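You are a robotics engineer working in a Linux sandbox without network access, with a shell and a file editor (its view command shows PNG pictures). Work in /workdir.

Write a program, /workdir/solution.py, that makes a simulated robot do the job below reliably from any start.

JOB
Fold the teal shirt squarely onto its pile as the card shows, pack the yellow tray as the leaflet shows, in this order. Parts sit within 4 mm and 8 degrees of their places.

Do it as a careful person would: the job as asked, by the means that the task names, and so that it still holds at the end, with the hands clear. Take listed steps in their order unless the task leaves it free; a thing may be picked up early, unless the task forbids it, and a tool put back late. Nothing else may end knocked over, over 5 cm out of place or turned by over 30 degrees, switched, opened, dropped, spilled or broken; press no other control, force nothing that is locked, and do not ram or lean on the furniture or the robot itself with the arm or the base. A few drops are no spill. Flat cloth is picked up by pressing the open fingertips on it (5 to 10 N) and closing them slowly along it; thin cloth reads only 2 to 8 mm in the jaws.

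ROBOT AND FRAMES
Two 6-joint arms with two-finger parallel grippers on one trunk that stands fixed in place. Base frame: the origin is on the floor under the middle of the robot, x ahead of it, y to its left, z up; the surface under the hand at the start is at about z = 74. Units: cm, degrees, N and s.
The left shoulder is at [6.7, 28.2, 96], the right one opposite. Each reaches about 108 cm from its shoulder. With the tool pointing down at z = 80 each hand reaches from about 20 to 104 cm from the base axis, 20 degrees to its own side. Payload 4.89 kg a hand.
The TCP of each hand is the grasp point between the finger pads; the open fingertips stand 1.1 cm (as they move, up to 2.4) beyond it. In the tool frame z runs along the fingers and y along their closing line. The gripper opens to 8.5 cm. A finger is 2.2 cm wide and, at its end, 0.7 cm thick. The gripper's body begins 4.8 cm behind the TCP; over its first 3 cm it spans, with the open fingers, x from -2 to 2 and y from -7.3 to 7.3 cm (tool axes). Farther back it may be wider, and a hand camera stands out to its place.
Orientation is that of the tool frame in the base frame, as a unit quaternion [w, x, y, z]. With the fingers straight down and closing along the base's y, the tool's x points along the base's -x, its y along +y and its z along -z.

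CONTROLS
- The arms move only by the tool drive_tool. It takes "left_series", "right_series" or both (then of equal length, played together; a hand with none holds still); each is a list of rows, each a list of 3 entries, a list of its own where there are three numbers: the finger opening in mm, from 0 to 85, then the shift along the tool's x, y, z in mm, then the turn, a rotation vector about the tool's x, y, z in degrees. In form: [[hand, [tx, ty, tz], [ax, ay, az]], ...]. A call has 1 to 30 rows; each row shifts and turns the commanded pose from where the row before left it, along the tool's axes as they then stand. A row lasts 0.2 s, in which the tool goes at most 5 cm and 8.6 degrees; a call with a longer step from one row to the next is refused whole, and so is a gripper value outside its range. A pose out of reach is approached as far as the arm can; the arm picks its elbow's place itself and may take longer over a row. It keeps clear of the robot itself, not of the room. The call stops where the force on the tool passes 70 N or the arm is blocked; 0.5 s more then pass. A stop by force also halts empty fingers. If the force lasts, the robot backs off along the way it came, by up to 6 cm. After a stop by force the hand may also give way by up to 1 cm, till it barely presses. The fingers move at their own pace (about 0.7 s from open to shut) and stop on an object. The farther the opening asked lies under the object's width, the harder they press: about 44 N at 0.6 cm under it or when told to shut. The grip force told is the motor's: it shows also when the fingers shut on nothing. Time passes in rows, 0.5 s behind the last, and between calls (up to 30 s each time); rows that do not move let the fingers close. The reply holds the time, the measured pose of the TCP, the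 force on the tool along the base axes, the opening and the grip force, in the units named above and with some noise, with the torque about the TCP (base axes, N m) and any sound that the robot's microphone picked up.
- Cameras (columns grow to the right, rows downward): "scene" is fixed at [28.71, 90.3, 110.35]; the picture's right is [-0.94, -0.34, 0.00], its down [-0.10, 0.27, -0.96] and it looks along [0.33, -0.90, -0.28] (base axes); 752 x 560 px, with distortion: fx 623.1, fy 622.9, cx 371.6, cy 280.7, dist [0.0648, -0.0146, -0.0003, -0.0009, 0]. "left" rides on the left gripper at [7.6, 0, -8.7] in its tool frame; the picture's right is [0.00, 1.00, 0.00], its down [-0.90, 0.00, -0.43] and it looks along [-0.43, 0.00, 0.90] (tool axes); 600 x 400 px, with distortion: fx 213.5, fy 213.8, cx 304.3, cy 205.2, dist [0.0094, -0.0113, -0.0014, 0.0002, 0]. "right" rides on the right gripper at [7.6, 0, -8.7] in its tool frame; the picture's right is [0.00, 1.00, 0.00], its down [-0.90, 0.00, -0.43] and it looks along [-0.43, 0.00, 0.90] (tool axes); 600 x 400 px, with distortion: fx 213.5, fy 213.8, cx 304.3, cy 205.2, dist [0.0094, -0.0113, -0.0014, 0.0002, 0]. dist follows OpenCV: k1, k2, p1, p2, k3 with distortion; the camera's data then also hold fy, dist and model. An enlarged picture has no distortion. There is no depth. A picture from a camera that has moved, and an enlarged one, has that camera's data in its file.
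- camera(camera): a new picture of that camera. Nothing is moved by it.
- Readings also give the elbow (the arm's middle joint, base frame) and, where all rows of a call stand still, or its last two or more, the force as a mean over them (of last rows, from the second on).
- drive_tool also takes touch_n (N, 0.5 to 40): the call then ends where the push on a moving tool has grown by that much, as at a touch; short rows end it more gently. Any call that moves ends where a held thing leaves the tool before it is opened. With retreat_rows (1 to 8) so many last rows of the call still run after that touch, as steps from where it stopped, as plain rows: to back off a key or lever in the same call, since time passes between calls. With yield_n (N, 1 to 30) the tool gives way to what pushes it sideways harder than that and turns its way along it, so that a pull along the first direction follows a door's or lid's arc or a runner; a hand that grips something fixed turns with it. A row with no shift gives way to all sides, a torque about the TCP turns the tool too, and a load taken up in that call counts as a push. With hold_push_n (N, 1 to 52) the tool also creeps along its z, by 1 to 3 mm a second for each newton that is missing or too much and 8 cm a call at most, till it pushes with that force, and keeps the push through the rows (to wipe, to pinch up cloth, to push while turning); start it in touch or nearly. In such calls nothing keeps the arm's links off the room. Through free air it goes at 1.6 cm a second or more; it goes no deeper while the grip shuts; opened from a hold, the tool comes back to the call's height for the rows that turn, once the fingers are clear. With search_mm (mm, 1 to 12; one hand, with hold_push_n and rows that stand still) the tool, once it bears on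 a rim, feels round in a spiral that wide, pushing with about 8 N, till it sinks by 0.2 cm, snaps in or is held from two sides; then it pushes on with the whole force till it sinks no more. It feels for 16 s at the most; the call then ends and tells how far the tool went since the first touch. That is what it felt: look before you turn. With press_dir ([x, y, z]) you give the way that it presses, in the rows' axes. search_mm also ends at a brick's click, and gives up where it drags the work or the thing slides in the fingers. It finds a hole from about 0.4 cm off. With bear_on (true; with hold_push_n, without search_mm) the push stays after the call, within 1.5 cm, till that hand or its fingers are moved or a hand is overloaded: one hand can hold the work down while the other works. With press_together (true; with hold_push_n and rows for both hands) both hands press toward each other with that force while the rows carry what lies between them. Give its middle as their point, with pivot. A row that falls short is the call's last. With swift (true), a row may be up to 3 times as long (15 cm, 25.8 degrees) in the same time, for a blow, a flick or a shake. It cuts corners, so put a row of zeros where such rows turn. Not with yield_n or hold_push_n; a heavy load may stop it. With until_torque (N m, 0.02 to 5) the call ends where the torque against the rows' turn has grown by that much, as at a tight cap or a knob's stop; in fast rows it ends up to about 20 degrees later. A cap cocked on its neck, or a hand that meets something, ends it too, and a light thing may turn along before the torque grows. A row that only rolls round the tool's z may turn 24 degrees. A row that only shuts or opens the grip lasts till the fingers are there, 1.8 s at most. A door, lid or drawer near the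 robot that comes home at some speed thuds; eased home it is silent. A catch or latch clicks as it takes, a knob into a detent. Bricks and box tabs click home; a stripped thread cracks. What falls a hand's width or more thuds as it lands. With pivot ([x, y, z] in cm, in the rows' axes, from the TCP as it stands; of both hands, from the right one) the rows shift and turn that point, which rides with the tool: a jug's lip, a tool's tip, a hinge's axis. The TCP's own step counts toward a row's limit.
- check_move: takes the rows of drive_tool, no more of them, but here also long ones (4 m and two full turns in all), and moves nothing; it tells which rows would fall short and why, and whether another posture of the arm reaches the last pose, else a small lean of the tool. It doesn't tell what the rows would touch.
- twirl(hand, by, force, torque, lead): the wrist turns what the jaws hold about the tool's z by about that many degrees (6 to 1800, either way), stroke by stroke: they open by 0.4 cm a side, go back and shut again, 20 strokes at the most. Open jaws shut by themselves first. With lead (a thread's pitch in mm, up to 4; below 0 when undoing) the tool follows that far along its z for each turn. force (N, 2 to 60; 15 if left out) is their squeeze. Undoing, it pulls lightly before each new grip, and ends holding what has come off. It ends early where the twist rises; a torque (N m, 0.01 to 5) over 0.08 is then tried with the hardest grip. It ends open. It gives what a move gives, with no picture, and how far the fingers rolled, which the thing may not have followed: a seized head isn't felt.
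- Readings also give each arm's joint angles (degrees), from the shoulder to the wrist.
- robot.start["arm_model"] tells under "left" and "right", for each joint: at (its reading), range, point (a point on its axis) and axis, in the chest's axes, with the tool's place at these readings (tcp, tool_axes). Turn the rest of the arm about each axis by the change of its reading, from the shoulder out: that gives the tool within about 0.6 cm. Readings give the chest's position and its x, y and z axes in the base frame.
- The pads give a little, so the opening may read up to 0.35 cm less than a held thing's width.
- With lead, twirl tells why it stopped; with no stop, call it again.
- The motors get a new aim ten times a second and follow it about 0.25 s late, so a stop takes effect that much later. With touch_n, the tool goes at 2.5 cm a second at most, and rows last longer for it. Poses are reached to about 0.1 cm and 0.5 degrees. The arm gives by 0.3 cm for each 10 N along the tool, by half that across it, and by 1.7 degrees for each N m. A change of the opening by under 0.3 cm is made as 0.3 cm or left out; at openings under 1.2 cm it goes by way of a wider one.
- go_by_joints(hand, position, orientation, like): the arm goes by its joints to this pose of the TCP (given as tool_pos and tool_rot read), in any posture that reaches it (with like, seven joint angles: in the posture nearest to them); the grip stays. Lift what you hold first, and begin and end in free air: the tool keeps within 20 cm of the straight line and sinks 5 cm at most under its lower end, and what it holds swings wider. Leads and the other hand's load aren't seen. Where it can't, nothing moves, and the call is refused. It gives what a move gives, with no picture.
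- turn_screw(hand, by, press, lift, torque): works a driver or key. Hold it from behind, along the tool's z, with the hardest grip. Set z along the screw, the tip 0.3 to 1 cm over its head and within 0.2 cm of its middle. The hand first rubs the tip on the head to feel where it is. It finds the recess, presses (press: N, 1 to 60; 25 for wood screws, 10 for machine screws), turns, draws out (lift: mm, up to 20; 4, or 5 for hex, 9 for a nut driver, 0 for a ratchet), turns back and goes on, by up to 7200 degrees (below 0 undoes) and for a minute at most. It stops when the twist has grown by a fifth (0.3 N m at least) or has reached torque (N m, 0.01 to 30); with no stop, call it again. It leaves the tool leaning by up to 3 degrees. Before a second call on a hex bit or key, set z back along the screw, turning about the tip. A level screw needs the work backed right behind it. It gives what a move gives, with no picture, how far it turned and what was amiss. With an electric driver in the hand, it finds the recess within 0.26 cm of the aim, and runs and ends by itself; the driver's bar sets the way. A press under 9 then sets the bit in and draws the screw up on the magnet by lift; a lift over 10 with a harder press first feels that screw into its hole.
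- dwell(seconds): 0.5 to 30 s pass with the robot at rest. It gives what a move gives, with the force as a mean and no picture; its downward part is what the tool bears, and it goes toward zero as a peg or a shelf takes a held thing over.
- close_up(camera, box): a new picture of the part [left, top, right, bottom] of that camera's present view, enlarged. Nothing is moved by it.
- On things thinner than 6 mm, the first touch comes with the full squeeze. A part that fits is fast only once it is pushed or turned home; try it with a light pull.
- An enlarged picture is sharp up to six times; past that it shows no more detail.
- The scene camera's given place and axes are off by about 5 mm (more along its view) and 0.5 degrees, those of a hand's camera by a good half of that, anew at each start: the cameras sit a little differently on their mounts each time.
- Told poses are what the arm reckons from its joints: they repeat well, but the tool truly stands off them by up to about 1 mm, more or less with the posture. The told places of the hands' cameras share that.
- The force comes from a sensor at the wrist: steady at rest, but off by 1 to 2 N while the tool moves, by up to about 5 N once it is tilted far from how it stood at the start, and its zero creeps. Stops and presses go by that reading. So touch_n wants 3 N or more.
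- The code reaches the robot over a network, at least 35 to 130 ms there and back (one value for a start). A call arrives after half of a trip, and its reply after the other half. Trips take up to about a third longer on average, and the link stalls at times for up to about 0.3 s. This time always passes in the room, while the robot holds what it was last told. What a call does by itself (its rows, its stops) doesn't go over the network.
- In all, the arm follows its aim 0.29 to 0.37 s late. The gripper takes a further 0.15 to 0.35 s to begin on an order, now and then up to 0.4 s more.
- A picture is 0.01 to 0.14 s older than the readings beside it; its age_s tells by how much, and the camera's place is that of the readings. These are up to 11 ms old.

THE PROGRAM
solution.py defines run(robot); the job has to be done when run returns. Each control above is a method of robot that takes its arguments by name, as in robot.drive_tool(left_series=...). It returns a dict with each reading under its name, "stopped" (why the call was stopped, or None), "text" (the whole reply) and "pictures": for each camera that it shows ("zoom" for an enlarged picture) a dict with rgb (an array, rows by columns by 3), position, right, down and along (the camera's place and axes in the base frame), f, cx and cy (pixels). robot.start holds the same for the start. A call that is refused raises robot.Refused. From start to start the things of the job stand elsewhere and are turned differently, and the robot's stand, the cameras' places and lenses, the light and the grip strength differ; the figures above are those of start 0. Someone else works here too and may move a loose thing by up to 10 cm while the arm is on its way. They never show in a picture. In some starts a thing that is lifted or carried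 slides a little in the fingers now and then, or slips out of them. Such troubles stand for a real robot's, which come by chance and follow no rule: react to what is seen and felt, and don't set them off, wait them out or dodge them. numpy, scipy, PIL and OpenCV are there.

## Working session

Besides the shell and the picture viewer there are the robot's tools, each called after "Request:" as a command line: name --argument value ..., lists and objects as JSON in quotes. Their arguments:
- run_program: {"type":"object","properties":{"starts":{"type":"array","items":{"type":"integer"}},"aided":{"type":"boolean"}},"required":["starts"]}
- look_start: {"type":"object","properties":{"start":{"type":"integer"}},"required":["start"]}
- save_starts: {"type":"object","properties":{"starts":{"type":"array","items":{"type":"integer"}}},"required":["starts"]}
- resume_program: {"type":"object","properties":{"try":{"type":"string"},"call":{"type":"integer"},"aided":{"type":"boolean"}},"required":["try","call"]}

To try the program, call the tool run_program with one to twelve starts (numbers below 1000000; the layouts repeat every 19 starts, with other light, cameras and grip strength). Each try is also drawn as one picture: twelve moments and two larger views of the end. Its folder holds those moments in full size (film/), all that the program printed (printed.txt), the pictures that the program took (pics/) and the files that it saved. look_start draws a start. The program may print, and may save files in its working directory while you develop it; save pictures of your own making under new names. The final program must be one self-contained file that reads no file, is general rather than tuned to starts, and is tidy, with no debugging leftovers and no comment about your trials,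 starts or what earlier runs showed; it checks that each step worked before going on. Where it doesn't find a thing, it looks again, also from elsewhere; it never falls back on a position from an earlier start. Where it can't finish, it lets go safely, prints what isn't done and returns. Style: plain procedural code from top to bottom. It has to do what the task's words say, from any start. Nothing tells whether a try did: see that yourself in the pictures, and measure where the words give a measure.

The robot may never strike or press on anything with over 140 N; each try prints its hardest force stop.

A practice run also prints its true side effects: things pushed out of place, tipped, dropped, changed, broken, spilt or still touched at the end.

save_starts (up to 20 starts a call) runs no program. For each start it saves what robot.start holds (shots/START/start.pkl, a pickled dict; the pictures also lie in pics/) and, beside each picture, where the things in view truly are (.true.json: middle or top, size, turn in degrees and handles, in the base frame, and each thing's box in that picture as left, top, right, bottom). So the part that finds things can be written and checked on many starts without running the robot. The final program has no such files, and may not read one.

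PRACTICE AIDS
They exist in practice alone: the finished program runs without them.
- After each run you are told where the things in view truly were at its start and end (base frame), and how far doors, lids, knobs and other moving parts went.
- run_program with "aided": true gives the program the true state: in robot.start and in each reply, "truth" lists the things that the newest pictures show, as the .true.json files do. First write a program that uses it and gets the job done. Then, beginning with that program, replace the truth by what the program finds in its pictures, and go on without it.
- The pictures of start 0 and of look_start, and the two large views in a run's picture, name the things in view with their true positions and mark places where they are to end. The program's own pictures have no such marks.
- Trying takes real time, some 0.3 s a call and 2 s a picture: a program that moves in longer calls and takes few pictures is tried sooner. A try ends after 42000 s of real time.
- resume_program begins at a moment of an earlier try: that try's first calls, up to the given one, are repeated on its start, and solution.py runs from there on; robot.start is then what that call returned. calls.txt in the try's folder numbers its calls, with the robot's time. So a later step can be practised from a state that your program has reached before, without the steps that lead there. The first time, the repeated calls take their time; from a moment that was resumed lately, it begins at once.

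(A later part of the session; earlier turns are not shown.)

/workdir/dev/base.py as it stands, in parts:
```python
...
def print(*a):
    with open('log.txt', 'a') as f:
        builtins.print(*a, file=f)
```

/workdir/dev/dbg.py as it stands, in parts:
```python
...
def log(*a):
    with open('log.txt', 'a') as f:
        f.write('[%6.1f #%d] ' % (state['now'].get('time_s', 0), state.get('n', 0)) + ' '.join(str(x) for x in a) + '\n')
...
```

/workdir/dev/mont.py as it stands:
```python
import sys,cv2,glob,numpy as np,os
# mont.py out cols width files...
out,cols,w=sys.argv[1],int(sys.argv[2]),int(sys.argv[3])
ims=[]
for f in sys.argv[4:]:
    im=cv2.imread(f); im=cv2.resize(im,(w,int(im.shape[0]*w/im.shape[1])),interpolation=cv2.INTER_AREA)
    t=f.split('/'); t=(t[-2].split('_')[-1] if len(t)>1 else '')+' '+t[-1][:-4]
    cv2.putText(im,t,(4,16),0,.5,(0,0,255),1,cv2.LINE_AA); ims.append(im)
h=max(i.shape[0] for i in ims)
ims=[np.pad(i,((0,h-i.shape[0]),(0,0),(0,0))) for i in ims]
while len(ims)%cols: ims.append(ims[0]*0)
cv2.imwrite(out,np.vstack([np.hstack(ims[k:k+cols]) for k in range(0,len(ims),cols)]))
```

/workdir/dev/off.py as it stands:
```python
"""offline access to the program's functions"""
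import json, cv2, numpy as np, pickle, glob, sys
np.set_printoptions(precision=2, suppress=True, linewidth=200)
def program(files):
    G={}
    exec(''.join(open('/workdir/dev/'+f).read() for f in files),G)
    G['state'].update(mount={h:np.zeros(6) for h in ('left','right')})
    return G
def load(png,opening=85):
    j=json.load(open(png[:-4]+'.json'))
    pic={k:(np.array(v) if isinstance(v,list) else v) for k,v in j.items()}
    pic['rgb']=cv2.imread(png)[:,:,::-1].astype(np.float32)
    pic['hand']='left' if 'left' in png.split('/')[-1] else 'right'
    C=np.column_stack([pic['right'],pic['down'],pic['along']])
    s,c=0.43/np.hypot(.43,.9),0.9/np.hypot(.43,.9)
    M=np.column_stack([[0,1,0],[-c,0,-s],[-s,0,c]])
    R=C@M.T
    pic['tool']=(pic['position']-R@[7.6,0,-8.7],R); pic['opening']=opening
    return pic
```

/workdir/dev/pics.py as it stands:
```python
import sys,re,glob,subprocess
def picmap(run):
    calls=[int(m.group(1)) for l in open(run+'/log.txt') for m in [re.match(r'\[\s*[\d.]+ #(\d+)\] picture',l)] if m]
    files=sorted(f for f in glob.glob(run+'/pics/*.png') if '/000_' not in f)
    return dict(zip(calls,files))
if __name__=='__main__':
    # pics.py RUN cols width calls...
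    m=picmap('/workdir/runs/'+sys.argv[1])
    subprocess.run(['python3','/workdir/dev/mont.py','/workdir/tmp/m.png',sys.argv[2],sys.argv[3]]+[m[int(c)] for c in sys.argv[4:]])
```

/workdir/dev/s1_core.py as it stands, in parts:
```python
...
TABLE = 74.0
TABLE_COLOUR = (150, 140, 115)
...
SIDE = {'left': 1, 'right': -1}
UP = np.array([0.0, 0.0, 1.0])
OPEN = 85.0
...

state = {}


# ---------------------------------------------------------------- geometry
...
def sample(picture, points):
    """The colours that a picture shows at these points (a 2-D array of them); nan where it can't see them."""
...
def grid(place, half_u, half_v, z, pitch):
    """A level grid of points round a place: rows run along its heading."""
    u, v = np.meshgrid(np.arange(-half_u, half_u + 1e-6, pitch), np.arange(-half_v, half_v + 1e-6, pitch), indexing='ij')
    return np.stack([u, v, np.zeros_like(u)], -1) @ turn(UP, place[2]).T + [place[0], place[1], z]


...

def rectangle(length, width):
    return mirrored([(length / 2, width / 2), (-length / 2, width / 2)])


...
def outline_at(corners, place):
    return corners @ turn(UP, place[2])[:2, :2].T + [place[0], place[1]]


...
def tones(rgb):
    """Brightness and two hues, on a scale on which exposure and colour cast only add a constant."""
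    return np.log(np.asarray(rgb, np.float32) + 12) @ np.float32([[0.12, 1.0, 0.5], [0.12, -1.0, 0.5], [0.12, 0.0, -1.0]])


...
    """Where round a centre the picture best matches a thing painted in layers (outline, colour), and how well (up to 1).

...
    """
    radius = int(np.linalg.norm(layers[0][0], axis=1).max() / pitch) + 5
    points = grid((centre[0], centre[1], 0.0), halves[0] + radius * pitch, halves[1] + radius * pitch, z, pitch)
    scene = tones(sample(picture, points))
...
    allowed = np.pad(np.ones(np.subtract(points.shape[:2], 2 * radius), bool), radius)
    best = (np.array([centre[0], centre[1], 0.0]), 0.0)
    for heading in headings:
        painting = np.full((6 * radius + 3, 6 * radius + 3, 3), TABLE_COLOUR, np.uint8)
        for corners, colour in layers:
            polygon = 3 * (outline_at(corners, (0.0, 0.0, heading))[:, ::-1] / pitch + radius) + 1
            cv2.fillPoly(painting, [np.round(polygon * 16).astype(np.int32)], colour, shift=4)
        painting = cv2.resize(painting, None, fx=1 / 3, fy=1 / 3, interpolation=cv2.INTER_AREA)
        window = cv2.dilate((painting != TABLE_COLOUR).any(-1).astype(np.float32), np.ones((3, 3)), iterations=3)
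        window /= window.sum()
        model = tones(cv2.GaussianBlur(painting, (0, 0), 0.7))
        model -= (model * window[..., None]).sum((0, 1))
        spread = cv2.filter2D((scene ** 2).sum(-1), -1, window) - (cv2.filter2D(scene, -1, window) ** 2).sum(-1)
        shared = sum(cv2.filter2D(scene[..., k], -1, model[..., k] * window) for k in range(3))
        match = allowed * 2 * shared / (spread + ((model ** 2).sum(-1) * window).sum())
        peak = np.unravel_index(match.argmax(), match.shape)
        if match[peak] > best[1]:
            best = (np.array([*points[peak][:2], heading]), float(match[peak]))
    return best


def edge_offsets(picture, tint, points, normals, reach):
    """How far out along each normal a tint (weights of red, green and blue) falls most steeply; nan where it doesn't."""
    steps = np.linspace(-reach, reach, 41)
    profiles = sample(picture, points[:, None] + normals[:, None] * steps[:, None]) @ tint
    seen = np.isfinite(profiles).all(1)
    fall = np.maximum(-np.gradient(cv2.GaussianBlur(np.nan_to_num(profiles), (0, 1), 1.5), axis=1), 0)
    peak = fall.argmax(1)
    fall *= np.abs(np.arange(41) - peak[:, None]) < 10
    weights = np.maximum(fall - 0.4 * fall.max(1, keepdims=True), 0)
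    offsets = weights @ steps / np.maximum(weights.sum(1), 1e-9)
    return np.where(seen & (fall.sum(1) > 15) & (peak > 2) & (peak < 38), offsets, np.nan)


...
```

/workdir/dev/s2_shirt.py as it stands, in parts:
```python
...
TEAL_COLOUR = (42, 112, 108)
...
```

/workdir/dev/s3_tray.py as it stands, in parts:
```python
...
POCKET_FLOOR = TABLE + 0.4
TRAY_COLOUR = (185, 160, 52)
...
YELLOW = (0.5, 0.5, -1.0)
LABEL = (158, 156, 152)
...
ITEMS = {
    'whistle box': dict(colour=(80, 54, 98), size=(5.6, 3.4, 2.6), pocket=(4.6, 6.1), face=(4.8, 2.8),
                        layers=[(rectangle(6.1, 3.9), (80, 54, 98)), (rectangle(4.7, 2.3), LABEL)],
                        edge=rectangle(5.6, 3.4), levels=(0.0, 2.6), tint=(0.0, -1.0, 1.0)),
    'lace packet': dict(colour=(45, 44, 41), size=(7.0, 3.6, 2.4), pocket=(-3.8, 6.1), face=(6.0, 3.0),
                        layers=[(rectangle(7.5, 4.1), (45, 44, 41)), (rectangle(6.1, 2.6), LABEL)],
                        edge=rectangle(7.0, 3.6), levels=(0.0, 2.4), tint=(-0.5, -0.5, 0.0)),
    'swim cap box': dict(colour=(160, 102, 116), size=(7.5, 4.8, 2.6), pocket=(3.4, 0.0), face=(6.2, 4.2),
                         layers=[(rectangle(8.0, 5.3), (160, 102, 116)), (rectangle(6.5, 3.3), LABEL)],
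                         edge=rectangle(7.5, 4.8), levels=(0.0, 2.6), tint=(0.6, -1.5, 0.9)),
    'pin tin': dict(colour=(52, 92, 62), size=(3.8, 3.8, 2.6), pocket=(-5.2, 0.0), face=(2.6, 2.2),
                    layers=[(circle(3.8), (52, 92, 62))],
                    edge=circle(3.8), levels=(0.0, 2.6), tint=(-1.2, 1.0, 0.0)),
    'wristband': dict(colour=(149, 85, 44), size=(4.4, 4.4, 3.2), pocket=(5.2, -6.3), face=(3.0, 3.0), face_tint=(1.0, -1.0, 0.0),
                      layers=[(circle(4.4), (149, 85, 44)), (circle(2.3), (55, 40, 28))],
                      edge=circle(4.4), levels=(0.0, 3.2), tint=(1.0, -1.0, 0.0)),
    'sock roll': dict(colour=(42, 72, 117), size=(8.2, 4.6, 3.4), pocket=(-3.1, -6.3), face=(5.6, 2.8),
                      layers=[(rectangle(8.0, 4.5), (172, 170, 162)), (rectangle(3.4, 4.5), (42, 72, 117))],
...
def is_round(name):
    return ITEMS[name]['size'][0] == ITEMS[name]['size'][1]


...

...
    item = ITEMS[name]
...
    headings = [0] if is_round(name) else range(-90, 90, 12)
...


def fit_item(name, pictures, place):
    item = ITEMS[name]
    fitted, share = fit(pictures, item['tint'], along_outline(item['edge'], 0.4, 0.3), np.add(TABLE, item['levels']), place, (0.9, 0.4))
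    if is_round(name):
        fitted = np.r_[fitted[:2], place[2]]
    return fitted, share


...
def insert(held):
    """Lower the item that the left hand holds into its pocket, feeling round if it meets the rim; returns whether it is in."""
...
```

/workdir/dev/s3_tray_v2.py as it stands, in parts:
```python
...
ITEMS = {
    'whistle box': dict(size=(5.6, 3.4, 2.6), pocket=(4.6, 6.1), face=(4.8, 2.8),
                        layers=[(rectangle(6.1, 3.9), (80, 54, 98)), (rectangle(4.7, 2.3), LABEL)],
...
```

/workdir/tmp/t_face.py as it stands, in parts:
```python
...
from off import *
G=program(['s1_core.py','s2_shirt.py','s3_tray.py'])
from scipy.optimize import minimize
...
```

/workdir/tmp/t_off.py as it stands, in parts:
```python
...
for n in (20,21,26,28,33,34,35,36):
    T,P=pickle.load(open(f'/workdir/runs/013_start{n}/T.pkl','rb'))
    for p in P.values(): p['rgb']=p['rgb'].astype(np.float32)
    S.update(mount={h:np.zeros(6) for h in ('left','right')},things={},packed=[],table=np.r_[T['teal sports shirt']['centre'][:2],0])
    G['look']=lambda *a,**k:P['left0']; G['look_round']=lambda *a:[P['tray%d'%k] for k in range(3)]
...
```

```bash
cd /workdir/dev; cp s3_tray.py s3_tray_v2.py; cp s1_core.py s1_core_v2.py; python3 - <<'EOF'
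s=open('s1_core.py').read()
a=s.index("def search("); b=s.index("def edge_offsets")
s=s[:a]+'''def search(picture, layers, z, centre, halves, headings, pitch, ignored=()):
    """Where round a centre the picture best matches a thing painted in layers (outline, colour), and how well (up to 1).

    Whatever has one of the ignored colours counts as bare table.
    """
    radius = int(np.linalg.norm(layers[0][0], axis=1).max() / pitch) + 5
    points = grid((centre[0], centre[1], 0.0), halves[0] + radius * pitch, halves[1] + radius * pitch, z, pitch)
    scene = tones(sample(picture, points))
    whole = tones(picture['rgb'][::4, ::4])
    bare = np.linalg.norm((scene - np.median(whole, (0, 1)))[..., 1:], axis=-1) < 0.3
    if not bare.any():
        return np.array([centre[0], centre[1], 0.0]), 0.0
    scene = np.nan_to_num(scene - np.median(scene[bare], 0))
    palette = tones([colour for _, colour in layers] + [TABLE_COLOUR, *ignored]) - tones(TABLE_COLOUR)
    scene[np.linalg.norm(scene[:, :, None] - palette, axis=-1).argmin(-1) > len(layers)] = 0.0
    allowed = np.pad(np.ones(np.subtract(points.shape[:2], 2 * radius), bool), radius)
    best = (np.array([centre[0], centre[1], 0.0]), 0.0)
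    for heading in headings:
        painting = np.full((6 * radius + 3, 6 * radius + 3, 3), TABLE_COLOUR, np.uint8)
        for corners, colour in layers:
            polygon = 3 * (outline_at(corners, (0.0, 0.0, heading))[:, ::-1] / pitch + radius) + 1
            cv2.fillPoly(painting, [np.round(polygon * 16).astype(np.int32)], colour, shift=4)
        painting = cv2.resize(painting, None, fx=1 / 3, fy=1 / 3, interpolation=cv2.INTER_AREA)
        window = cv2.dilate((painting != TABLE_COLOUR).any(-1).astype(np.float32), np.ones((3, 3)), iterations=3)
        window /= window.sum()
        model = tones(cv2.GaussianBlur(painting, (0, 0), 0.7))
        model -= (model * window[..., None]).sum((0, 1))
        spread = cv2.filter2D((scene ** 2).sum(-1), -1, window) - (cv2.filter2D(scene, -1, window) ** 2).sum(-1)
        shared = sum(cv2.filter2D(scene[..., k], -1, model[..., k] * window) for k in range(3))
        match = allowed * 2 * shared / (spread + ((model ** 2).sum(-1) * window).sum())
        peak = np.unravel_index(match.argmax(), match.shape)
        if match[peak] > best[1]:
            best = (np.array([*points[peak][:2], heading]), float(match[peak]))
    return best


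'''+s[b:]
open('s1_core.py','w').write(s)
s=open('s3_tray.py').read()
a=s.index("def spot_item("); b=s.index("def fit_item")
s=s[:a]+'''def spot_item(name, picture, centre, halves, foot=TABLE):
    """The rough place of an item near a centre, and how well it matches."""
    item = ITEMS[name]
    ignored = [TEAL_COLOUR, TRAY_COLOUR, POCKET_COLOUR] + [ITEMS[other]['colour'] for other in ITEMS if other != name]
    headings = [0] if is_round(name) else range(-90, 90, 12)
    return search(picture, item['layers'], foot + item['levels'][1], centre, halves, headings, 0.3, ignored)


'''+s[b:]
s=s.replace("TRAY_COLOUR = (185, 160, 52)\n","TRAY_COLOUR = (185, 160, 52)\nPOCKET_COLOUR = (110, 92, 22)\n")
for n,c in (("'whistle box'","(80, 54, 98)"),("'lace packet'","(45, 44, 41)"),("'swim cap box'","(160, 102, 116)"),("'pin tin'","(52, 92, 62)"),("'wristband'","(149, 85, 44)"),("'sock roll'","(42, 72, 117)")):
    s=s.replace(n+": dict(size=",n+": dict(colour="+c+", size=")
open('s3_tray.py','w').write(s)
EOF
cat > /workdir/tmp/t_spot.py <<'EOF'
import sys,time,re; sys.path.insert(0,'/workdir/dev')
from off import *
from pics import picmap
G=program(['s1_core.py','s2_shirt.py','s3_tray.py']); I=G['ITEMS']; wrap=G['wrap']; S=G['state']
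print('survey: best match at true place / best false match')
for n in (20,21,26,28,33,34,35,36):
    T,P=pickle.load(open(f'/workdir/runs/013_start{n}/T.pkl','rb'))
    for p in P.values(): p['rgb']=p['rgb'].astype(np.float32)
    S.update(things={},packed=[]); table=np.r_[T['teal sports shirt']['centre'][:2],0]
    out=[]
    for name in I:
        r=[G['spot_item'](name,P[k],G['point'](table,0,v),(28,20)) for k,v in (('left0',42),('left1',42),('left0',12),('right0',-12),('right1',-42),('right0',-46))]
        d=[np.linalg.norm(p[:2]-T[name]['centre'][:2]) for p,m in r]
        c=G['spot_item'](name,P[name],T[name]['centre'],(13,13))
        out.append('%s %.2f/%.2f close %.2f'%(name[:3],max([0]+[m for (p,m),x in zip(r,d) if x<1.5]),max([0]+[m for (p,m),x in zip(r,d) if x>=1.5]),c[1]))
    print(n,' | '.join(out))
def mount(run):
    l=[l for l in open(run+'/log.txt') if '] mount' in l][0]
    return eval(l.split('mount ')[1].replace('array','np.array').replace('. ,','.,'))
for run,c,name,at in (('017_start3',119,'swim cap box',(69.3,39.9)),('017_start3',119,'sock roll',(73.9,37.7)),('017_start22',113,'lace packet',(63.4,26.9)),('017_start10',90,'lace packet',(70.4,17)),('017_start9',58,'whistle box',(75.2,13.4))):
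    run='/workdir/runs/'+run; S['mount']=mount(run); m=picmap(run); k=min(k for k in m if k>=c)
    print(run[-11:],name,G['spot_item'](name,load(m[k]),at,(13,13)),at)
print('in tray')
for run in ('017_start7','017_start17','017_start5','016_start1'):
    run='/workdir/runs/'+run; S['mount']=mount(run); m=picmap(run); pic=load(m[max(m)])
    l=[l for l in open(run+'/log.txt') if '] things' in l][0]; tray=np.array(re.search(r'tray: \[([^\]]*)\]',l).group(1).split(),float)
    out=[]
    for name in I:
        p=G['point'](tray,*I[name]['pocket']); r=G['spot_item'](name,pic,p,(13,13),74.4); out.append('%s %.2f d%.1f'%(name[:3],r[1],np.linalg.norm(r[0][:2]-p[:2])))
    print(run[-11:],' | '.join(out))
EOF
python3 /workdir/tmp/t_spot.py
```

```text
survey: best match at true place / best false match
20 whi 0.81/0.38 close 0.79 | lac 0.80/0.46 close 0.72 | swi 0.85/0.36 close 0.77 | pin 0.89/0.43 close 0.88 | wri 0.90/0.25 close 0.92 | soc 0.93/0.37 close 0.90
21 whi 0.73/0.38 close 0.78 | lac 0.79/0.43 close 0.75 | swi 0.82/0.37 close 0.64 | pin 0.89/0.41 close 0.88 | wri 0.89/0.48 close 0.85 | soc 0.93/0.42 close 0.91
26 whi 0.70/0.38 close 0.70 | lac 0.71/0.41 close 0.64 | swi 0.84/0.37 close 0.75 | pin 0.87/0.42 close 0.87 | wri 0.92/0.52 close 0.90 | soc 0.91/0.31 close 0.91
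28 whi 0.69/0.59 close 0.72 | lac 0.74/0.41 close 0.65 | swi 0.80/0.36 close 0.77 | pin 0.90/0.44 close 0.88 | wri 0.89/0.23 close 0.88 | soc 0.93/0.33 close 0.90
33 whi 0.70/0.44 close 0.75 | lac 0.79/0.46 close 0.69 | swi 0.84/0.42 close 0.78 | pin 0.88/0.44 close 0.87 | wri 0.92/0.25 close 0.93 | soc 0.93/0.42 close 0.92
34 whi 0.70/0.31 close 0.65 | lac 0.81/0.43 close 0.67 | swi 0.80/0.41 close 0.73 | pin 0.87/0.45 close 0.90 | wri 0.86/0.26 close 0.89 | soc 0.93/0.32 close 0.91
35 whi 0.76/0.37 close 0.78 | lac 0.64/0.43 close 0.68 | swi 0.80/0.40 close 0.76 | pin 0.88/0.43 close 0.87 | wri 0.91/0.45 close 0.92 | soc 0.91/0.45 close 0.91
36 whi 0.82/0.33 close 0.82 | lac 0.64/0.37 close 0.67 | swi 0.77/0.39 close 0.80 | pin 0.89/0.46 close 0.89 | wri 0.89/0.36 close 0.93 | soc 0.91/0.34 close 0.90
/017_start3 swim cap box (array([69.2, 39.5, -6. ]), 0.6123037432962672) (69.3, 39.9)
/017_start3 sock roll (array([ 74.7,  37.3, -30. ]), 0.7042917191935127) (73.9, 37.7)
017_start22 lace packet (array([63.6, 26.8, 30. ]), 0.41820937897389676) (63.4, 26.9)
017_start10 lace packet (array([ 70.6,  16.9, -54. ]), 0.4249682134978847) (70.4, 17)
/017_start9 whistle box (array([75.4, 13.3, -6. ]), 0.7337772238231826) (75.2, 13.4)
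in tray
/017_start7 whi 0.66 d0.2 | lac 0.53 d0.2 | swi 0.70 d0.2 | pin 0.86 d0.1 | wri 0.85 d0.3 | soc 0.88 d0.2
017_start17 whi 0.60 d0.2 | lac 0.59 d0.2 | swi 0.74 d0.1 | pin 0.85 d0.1 | wri 0.85 d0.1 | soc 0.89 d0.4
/017_start5 whi 0.64 d0.2 | lac 0.58 d0.2 | swi 0.75 d0.2 | pin 0.85 d0.2 | wri 0.78 d0.1 | soc 0.88 d0.5
/016_start1 whi 0.55 d0.2 | lac 0.54 d0.1 | swi 0.67 d0.1 | pin 0.85 d0.2 | wri 0.83 d0.2 | soc 0.88 d0.2
```

```bash
cd /workdir; cat > tmp/t_patch.py <<'EOF'
import sys,time,re; sys.path.insert(0,'/workdir/dev')
from off import *
from pics import picmap
G=program(['s1_core.py','s2_shirt.py','s3_tray.py']); I=G['ITEMS']; S=G['state']
rows=[]
for name in ('lace packet','whistle box','swim cap box'):
    row=[]; acc=[]
    for n in (20,21,26,28,33,34,35,36):
        T,P=pickle.load(open(f'/workdir/runs/013_start{n}/T.pkl','rb'))
        p=P[name]; p['rgb']=p['rgb'].astype(np.float32)
        pl=np.r_[T[name]['centre'][:2],T[name]['yaw']]
        pl,_=G['fit_item'](name,[p],pl)
        im=np.nan_to_num(G['sample'](p,G['grid'](pl,5.5,4.5,74+I[name]['size'][2],0.05)))
        row.append(im)
        t=G['tones'](im); table=np.median(np.r_[t[:15].reshape(-1,3),t[-15:].reshape(-1,3)],0)
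        L,W,_=I[name]['size']; cu,cv=110,90
        rim=t[cu-40:cu+40,cv+int(W*10)-7:cv+int(W*10)-3].reshape(-1,3); rim=np.r_[rim,t[cu-40:cu+40,cv-int(W*10)+3:cv-int(W*10)+7].reshape(-1,3)]
        lab=t[cu-int(L*10)+16:cu+int(L*10)-16,cv-int(W*10)+14:cv+int(W*10)-14].reshape(-1,3)
        acc.append(np.r_[rim.mean(0)-table,lab.mean(0)-table])
    print(name); print(np.array(acc)); print('model',[G['tones'](c)-G['tones'](G['TABLE_COLOUR']) for _,c in I[name]['layers']])
    rows.append(np.hstack(row))
cv2.imwrite('tmp/m.png',np.vstack(rows)[:,:,::-1])
EOF
python3 tmp/t_patch.py; python3 dev/pics.py 017_start22 1 700 113; mv tmp/m.png tmp/m2.png; python3 tmp/t_patch.py >/dev/null; python3 -c "
import cv2,numpy as np
a=cv2.imread('tmp/m.png');b=cv2.imread('tmp/m2.png')[80:380]
cv2.imwrite('tmp/m.png',np.vstack([a,np.pad(b,((0,0),(0,a.shape[1]-b.shape[1]),(0,0)))]))"
```

```text
lace packet
[[-0.47 -0.04 -0.17  0.02 -0.05 -0.18]
 [-0.43 -0.05 -0.17  0.05 -0.05 -0.18]
 [-0.48 -0.05 -0.19  0.01 -0.05 -0.2 ]
 [-0.48 -0.05 -0.17  0.02 -0.05 -0.19]
 [-0.46 -0.03 -0.13  0.02 -0.04 -0.17]
 [-0.48 -0.03 -0.14  0.   -0.04 -0.17]
 [-0.45 -0.06 -0.2   0.03 -0.04 -0.18]
 [-0.47 -0.05 -0.18  0.02 -0.05 -0.19]]
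model [array([-0.35, -0.05, -0.15], dtype=float32), array([ 0.05, -0.05, -0.18], dtype=float32)]
whistle box
[[-0.21  0.3  -0.6  -0.01 -0.06 -0.22]
 [-0.19  0.28 -0.61  0.04 -0.05 -0.18]
 [-0.21  0.33 -0.65  0.01 -0.06 -0.22]
 [-0.16  0.29 -0.63  0.06 -0.06 -0.22]
 [-0.18  0.26 -0.57  0.04 -0.06 -0.2 ]
 [-0.2   0.28 -0.61  0.03 -0.06 -0.2 ]
 [-0.2   0.27 -0.63  0.01 -0.06 -0.2 ]
 [-0.19  0.26 -0.59  0.01 -0.06 -0.2 ]]
model [array([-0.19,  0.27, -0.56], dtype=float32), array([ 0.05, -0.05, -0.18], dtype=float32)]
swim cap box
[[ 0.04  0.26 -0.22  0.04 -0.07 -0.26]
 [-0.03  0.41 -0.12 -0.01 -0.02 -0.17]
 [ 0.    0.41 -0.15  0.03 -0.03 -0.18]
 [ 0.    0.41 -0.13  0.02 -0.04 -0.18]
 [ 0.03  0.39 -0.15  0.07 -0.04 -0.19]
 [ 0.03  0.4  -0.16  0.04 -0.04 -0.22]
 [ 0.03  0.41 -0.16  0.05 -0.05 -0.21]
 [ 0.    0.25 -0.23  0.01 -0.07 -0.21]]
model [array([-0.03,  0.35, -0.12], dtype=float32), array([ 0.05, -0.05, -0.18], dtype=float32)][ WARN:0@0.597] global loadsave.cpp:1063 imwrite_ Unsupported depth image for selected encoder is fallbacked to CV_8U.
[ WARN:0@0.614] global loadsave.cpp:1063 imwrite_ Unsupported depth image for selected encoder is fallbacked to CV_8U.
```

View /workdir/tmp/m.png

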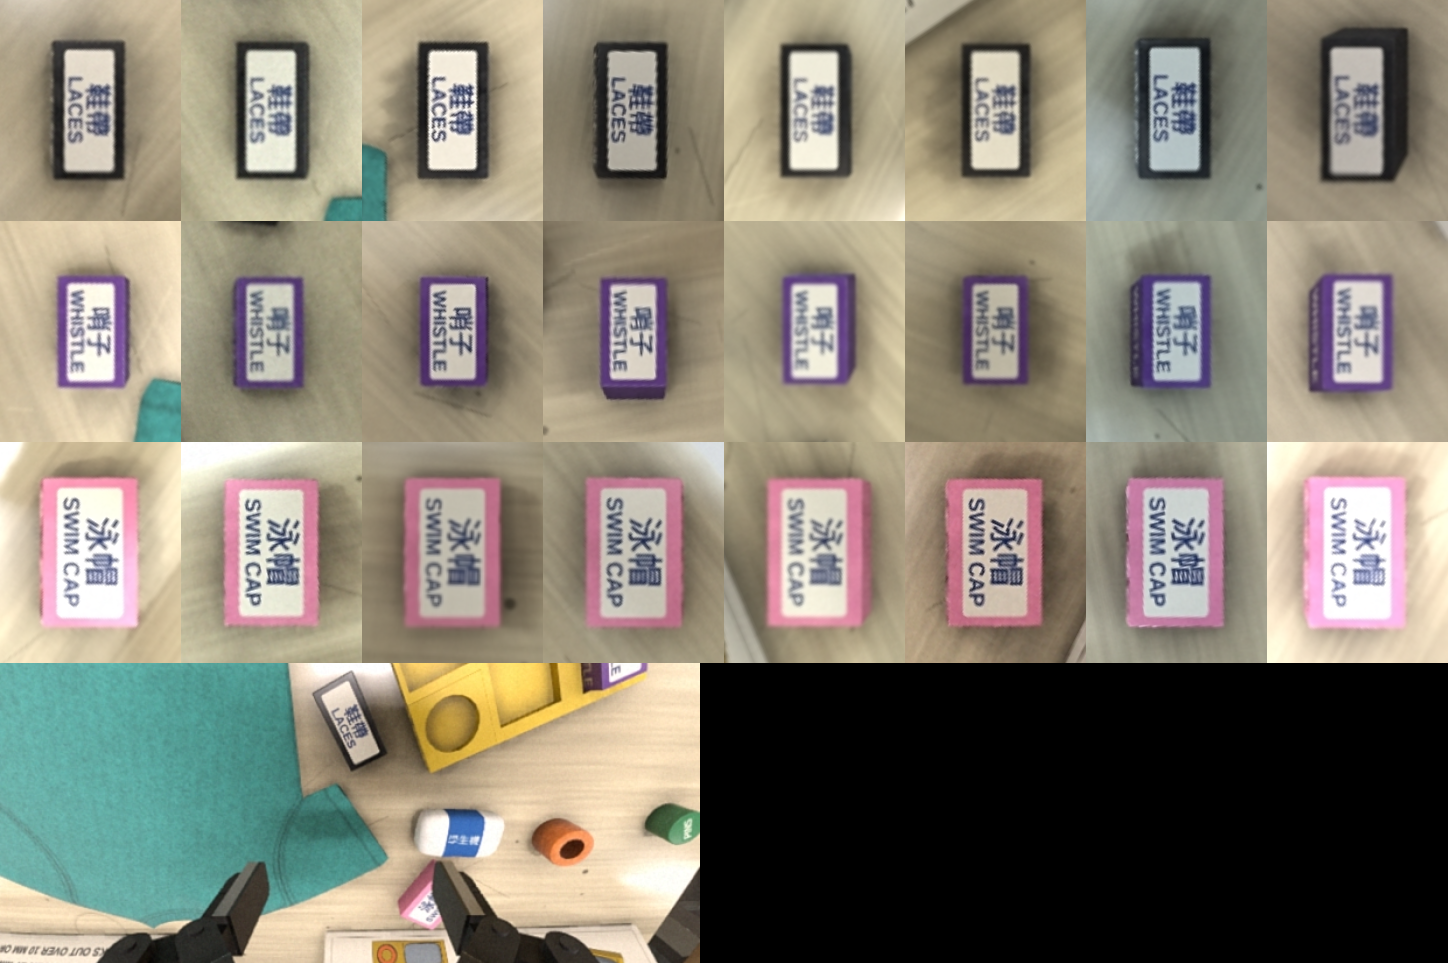

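```bash
cd /workdir; python3 - <<'EOF'
s=open('dev/s1_core.py').read()
s=s.replace('''.argmin(-1) > len(layers)] = 0.0
''','''.argmin(-1) > len(layers)] = 0.0
    scene = cv2.GaussianBlur(scene, (0, 0), BL[0])
''').replace("model = tones(cv2.GaussianBlur(painting, (0, 0), 0.7))","model = cv2.GaussianBlur(tones(painting), (0, 0), BL[1])").replace("state = {}\n","state = {}\nBL = [0.8, 1.0]\n")
open('dev/s1_core.py','w').write(s)
EOF
cat > tmp/t_var.py <<'EOF'
import sys,time,re; sys.path.insert(0,'/workdir/dev')
from off import *
from pics import picmap
from multiprocessing import Pool
cv2.setNumThreads(1)
def mount(run):
    l=[l for l in open(run+'/log.txt') if '] mount' in l][0]
    return eval(l.split('mount ')[1].replace('array','np.array').replace('. ,','.,'))
def job(v):
    bl,grow,dark=v
    G=program(['s1_core.py','s2_shirt.py','s3_tray.py']); I=G['ITEMS']; S=G['state']; G['BL'][:]=bl; R=G['rectangle']
    I['lace packet']['layers']=[(R(7+grow,3.6+grow),dark),(R(6.1,2.6),G['LABEL'])]
    I['whistle box']['layers']=[(R(5.6+grow,3.4+grow),(78,50,100)),(R(4.7,2.4),G['LABEL'])]
    I['swim cap box']['layers']=[(R(7.5+grow,4.8+grow),(175,108,128)),(R(6.5,3.3),G['LABEL'])]
    res={}
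    for n in (20,26,28,34,35,36):
        T,P=pickle.load(open(f'/workdir/runs/013_start{n}/T.pkl','rb'))
        for p in P.values(): p['rgb']=p['rgb'].astype(np.float32)
        table=np.r_[T['teal sports shirt']['centre'][:2],0]
        for name in list(I)[:3]:
            r=[G['spot_item'](name,P[k],G['point'](table,0,v),(28,20)) for k,v in (('left0',42),('left1',42),('right1',-42),('right0',-46))]
            d=[np.linalg.norm(p[:2]-T[name]['centre'][:2]) for p,m in r]
            c=G['spot_item'](name,P[name],T[name]['centre'],(13,13))
            res.setdefault(name,[]).append((max([0]+[m for (p,m),x in zip(r,d) if x<1.5]),max([0]+[m for (p,m),x in zip(r,d) if x>=1.5]),c[1]))
    out=['%s %.2f/%.2f close %.2f'%(k[:3],np.min(a,0)[0],np.max(a,0)[1],np.min(a,0)[2]) for k,a in res.items()]
    for run,c,name,at in (('017_start3',119,'swim cap box',(69.3,39.9)),('017_start22',113,'lace packet',(63.4,26.9)),('017_start10',90,'lace packet',(70.4,17))):
        run='/workdir/runs/'+run; S['mount']=mount(run); m=picmap(run); k=min(k for k in m if k>=c)
        out.append('%.2f'%G['spot_item'](name,load(m[k]),at,(13,13))[1])
    return v,out
V=[(bl,g,d) for bl in ((0.3,0.7),(0.8,1.0),(1.2,1.4)) for g in (0.0,0.3) for d in ((45,44,41),(32,31,29))]
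with Pool(4) as p:
    for v,o in p.imap(job,V): print(v,*o,sep=' | ')
EOF
nproc; time python3 tmp/t_var.py
```

```text
2
((0.3, 0.7), 0.0, (45, 44, 41)) | whi 0.70/0.59 close 0.74 | lac 0.52/0.49 close 0.56 | swi 0.73/0.44 close 0.79 | 0.61 | 0.43 | 0.42
((0.3, 0.7), 0.0, (32, 31, 29)) | whi 0.70/0.59 close 0.74 | lac 0.54/0.45 close 0.59 | swi 0.73/0.44 close 0.79 | 0.61 | 0.46 | 0.43
((0.3, 0.7), 0.3, (45, 44, 41)) | whi 0.68/0.57 close 0.67 | lac 0.60/0.43 close 0.64 | swi 0.75/0.40 close 0.78 | 0.64 | 0.44 | 0.44
((0.3, 0.7), 0.3, (32, 31, 29)) | whi 0.68/0.57 close 0.67 | lac 0.61/0.39 close 0.67 | swi 0.75/0.40 close 0.78 | 0.64 | 0.46 | 0.45
((0.8, 1.0), 0.0, (45, 44, 41)) | whi 0.81/0.67 close 0.85 | lac 0.00/0.65 close 0.65 | swi 0.77/0.52 close 0.86 | 0.67 | 0.52 | 0.54
((0.8, 1.0), 0.0, (32, 31, 29)) | whi 0.81/0.67 close 0.85 | lac 0.00/0.59 close 0.68 | swi 0.77/0.52 close 0.86 | 0.67 | 0.50 | 0.49
((0.8, 1.0), 0.3, (45, 44, 41)) | whi 0.75/0.65 close 0.80 | lac 0.00/0.63 close 0.73 | swi 0.79/0.46 close 0.84 | 0.69 | 0.49 | 0.45
((0.8, 1.0), 0.3, (32, 31, 29)) | whi 0.75/0.65 close 0.80 | lac 0.63/0.49 close 0.75 | swi 0.79/0.46 close 0.84 | 0.69 | 0.46 | 0.46
((1.2, 1.4), 0.0, (45, 44, 41)) | whi 0.82/0.69 close 0.87 | lac 0.00/0.74 close 0.67 | swi 0.81/0.61 close 0.86 | 0.67 | 0.56 | 0.61
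((1.2, 1.4), 0.0, (32, 31, 29)) | whi 0.82/0.69 close 0.87 | lac 0.00/0.69 close 0.70 | swi 0.81/0.61 close 0.86 | 0.67 | 0.55 | 0.56
((1.2, 1.4), 0.3, (45, 44, 41)) | whi 0.77/0.68 close 0.86 | lac 0.00/0.71 close 0.74 | swi 0.82/0.53 close 0.85 | 0.69 | 0.54 | 0.51
((1.2, 1.4), 0.3, (32, 31, 29)) | whi 0.77/0.68 close 0.86 | lac 0.00/0.64 close 0.76 | swi 0.82/0.53 close 0.85 | 0.69 | 0.51 | 0.47
real	1m50.298s
user	3m36.015s
sys	0m3.185s
```

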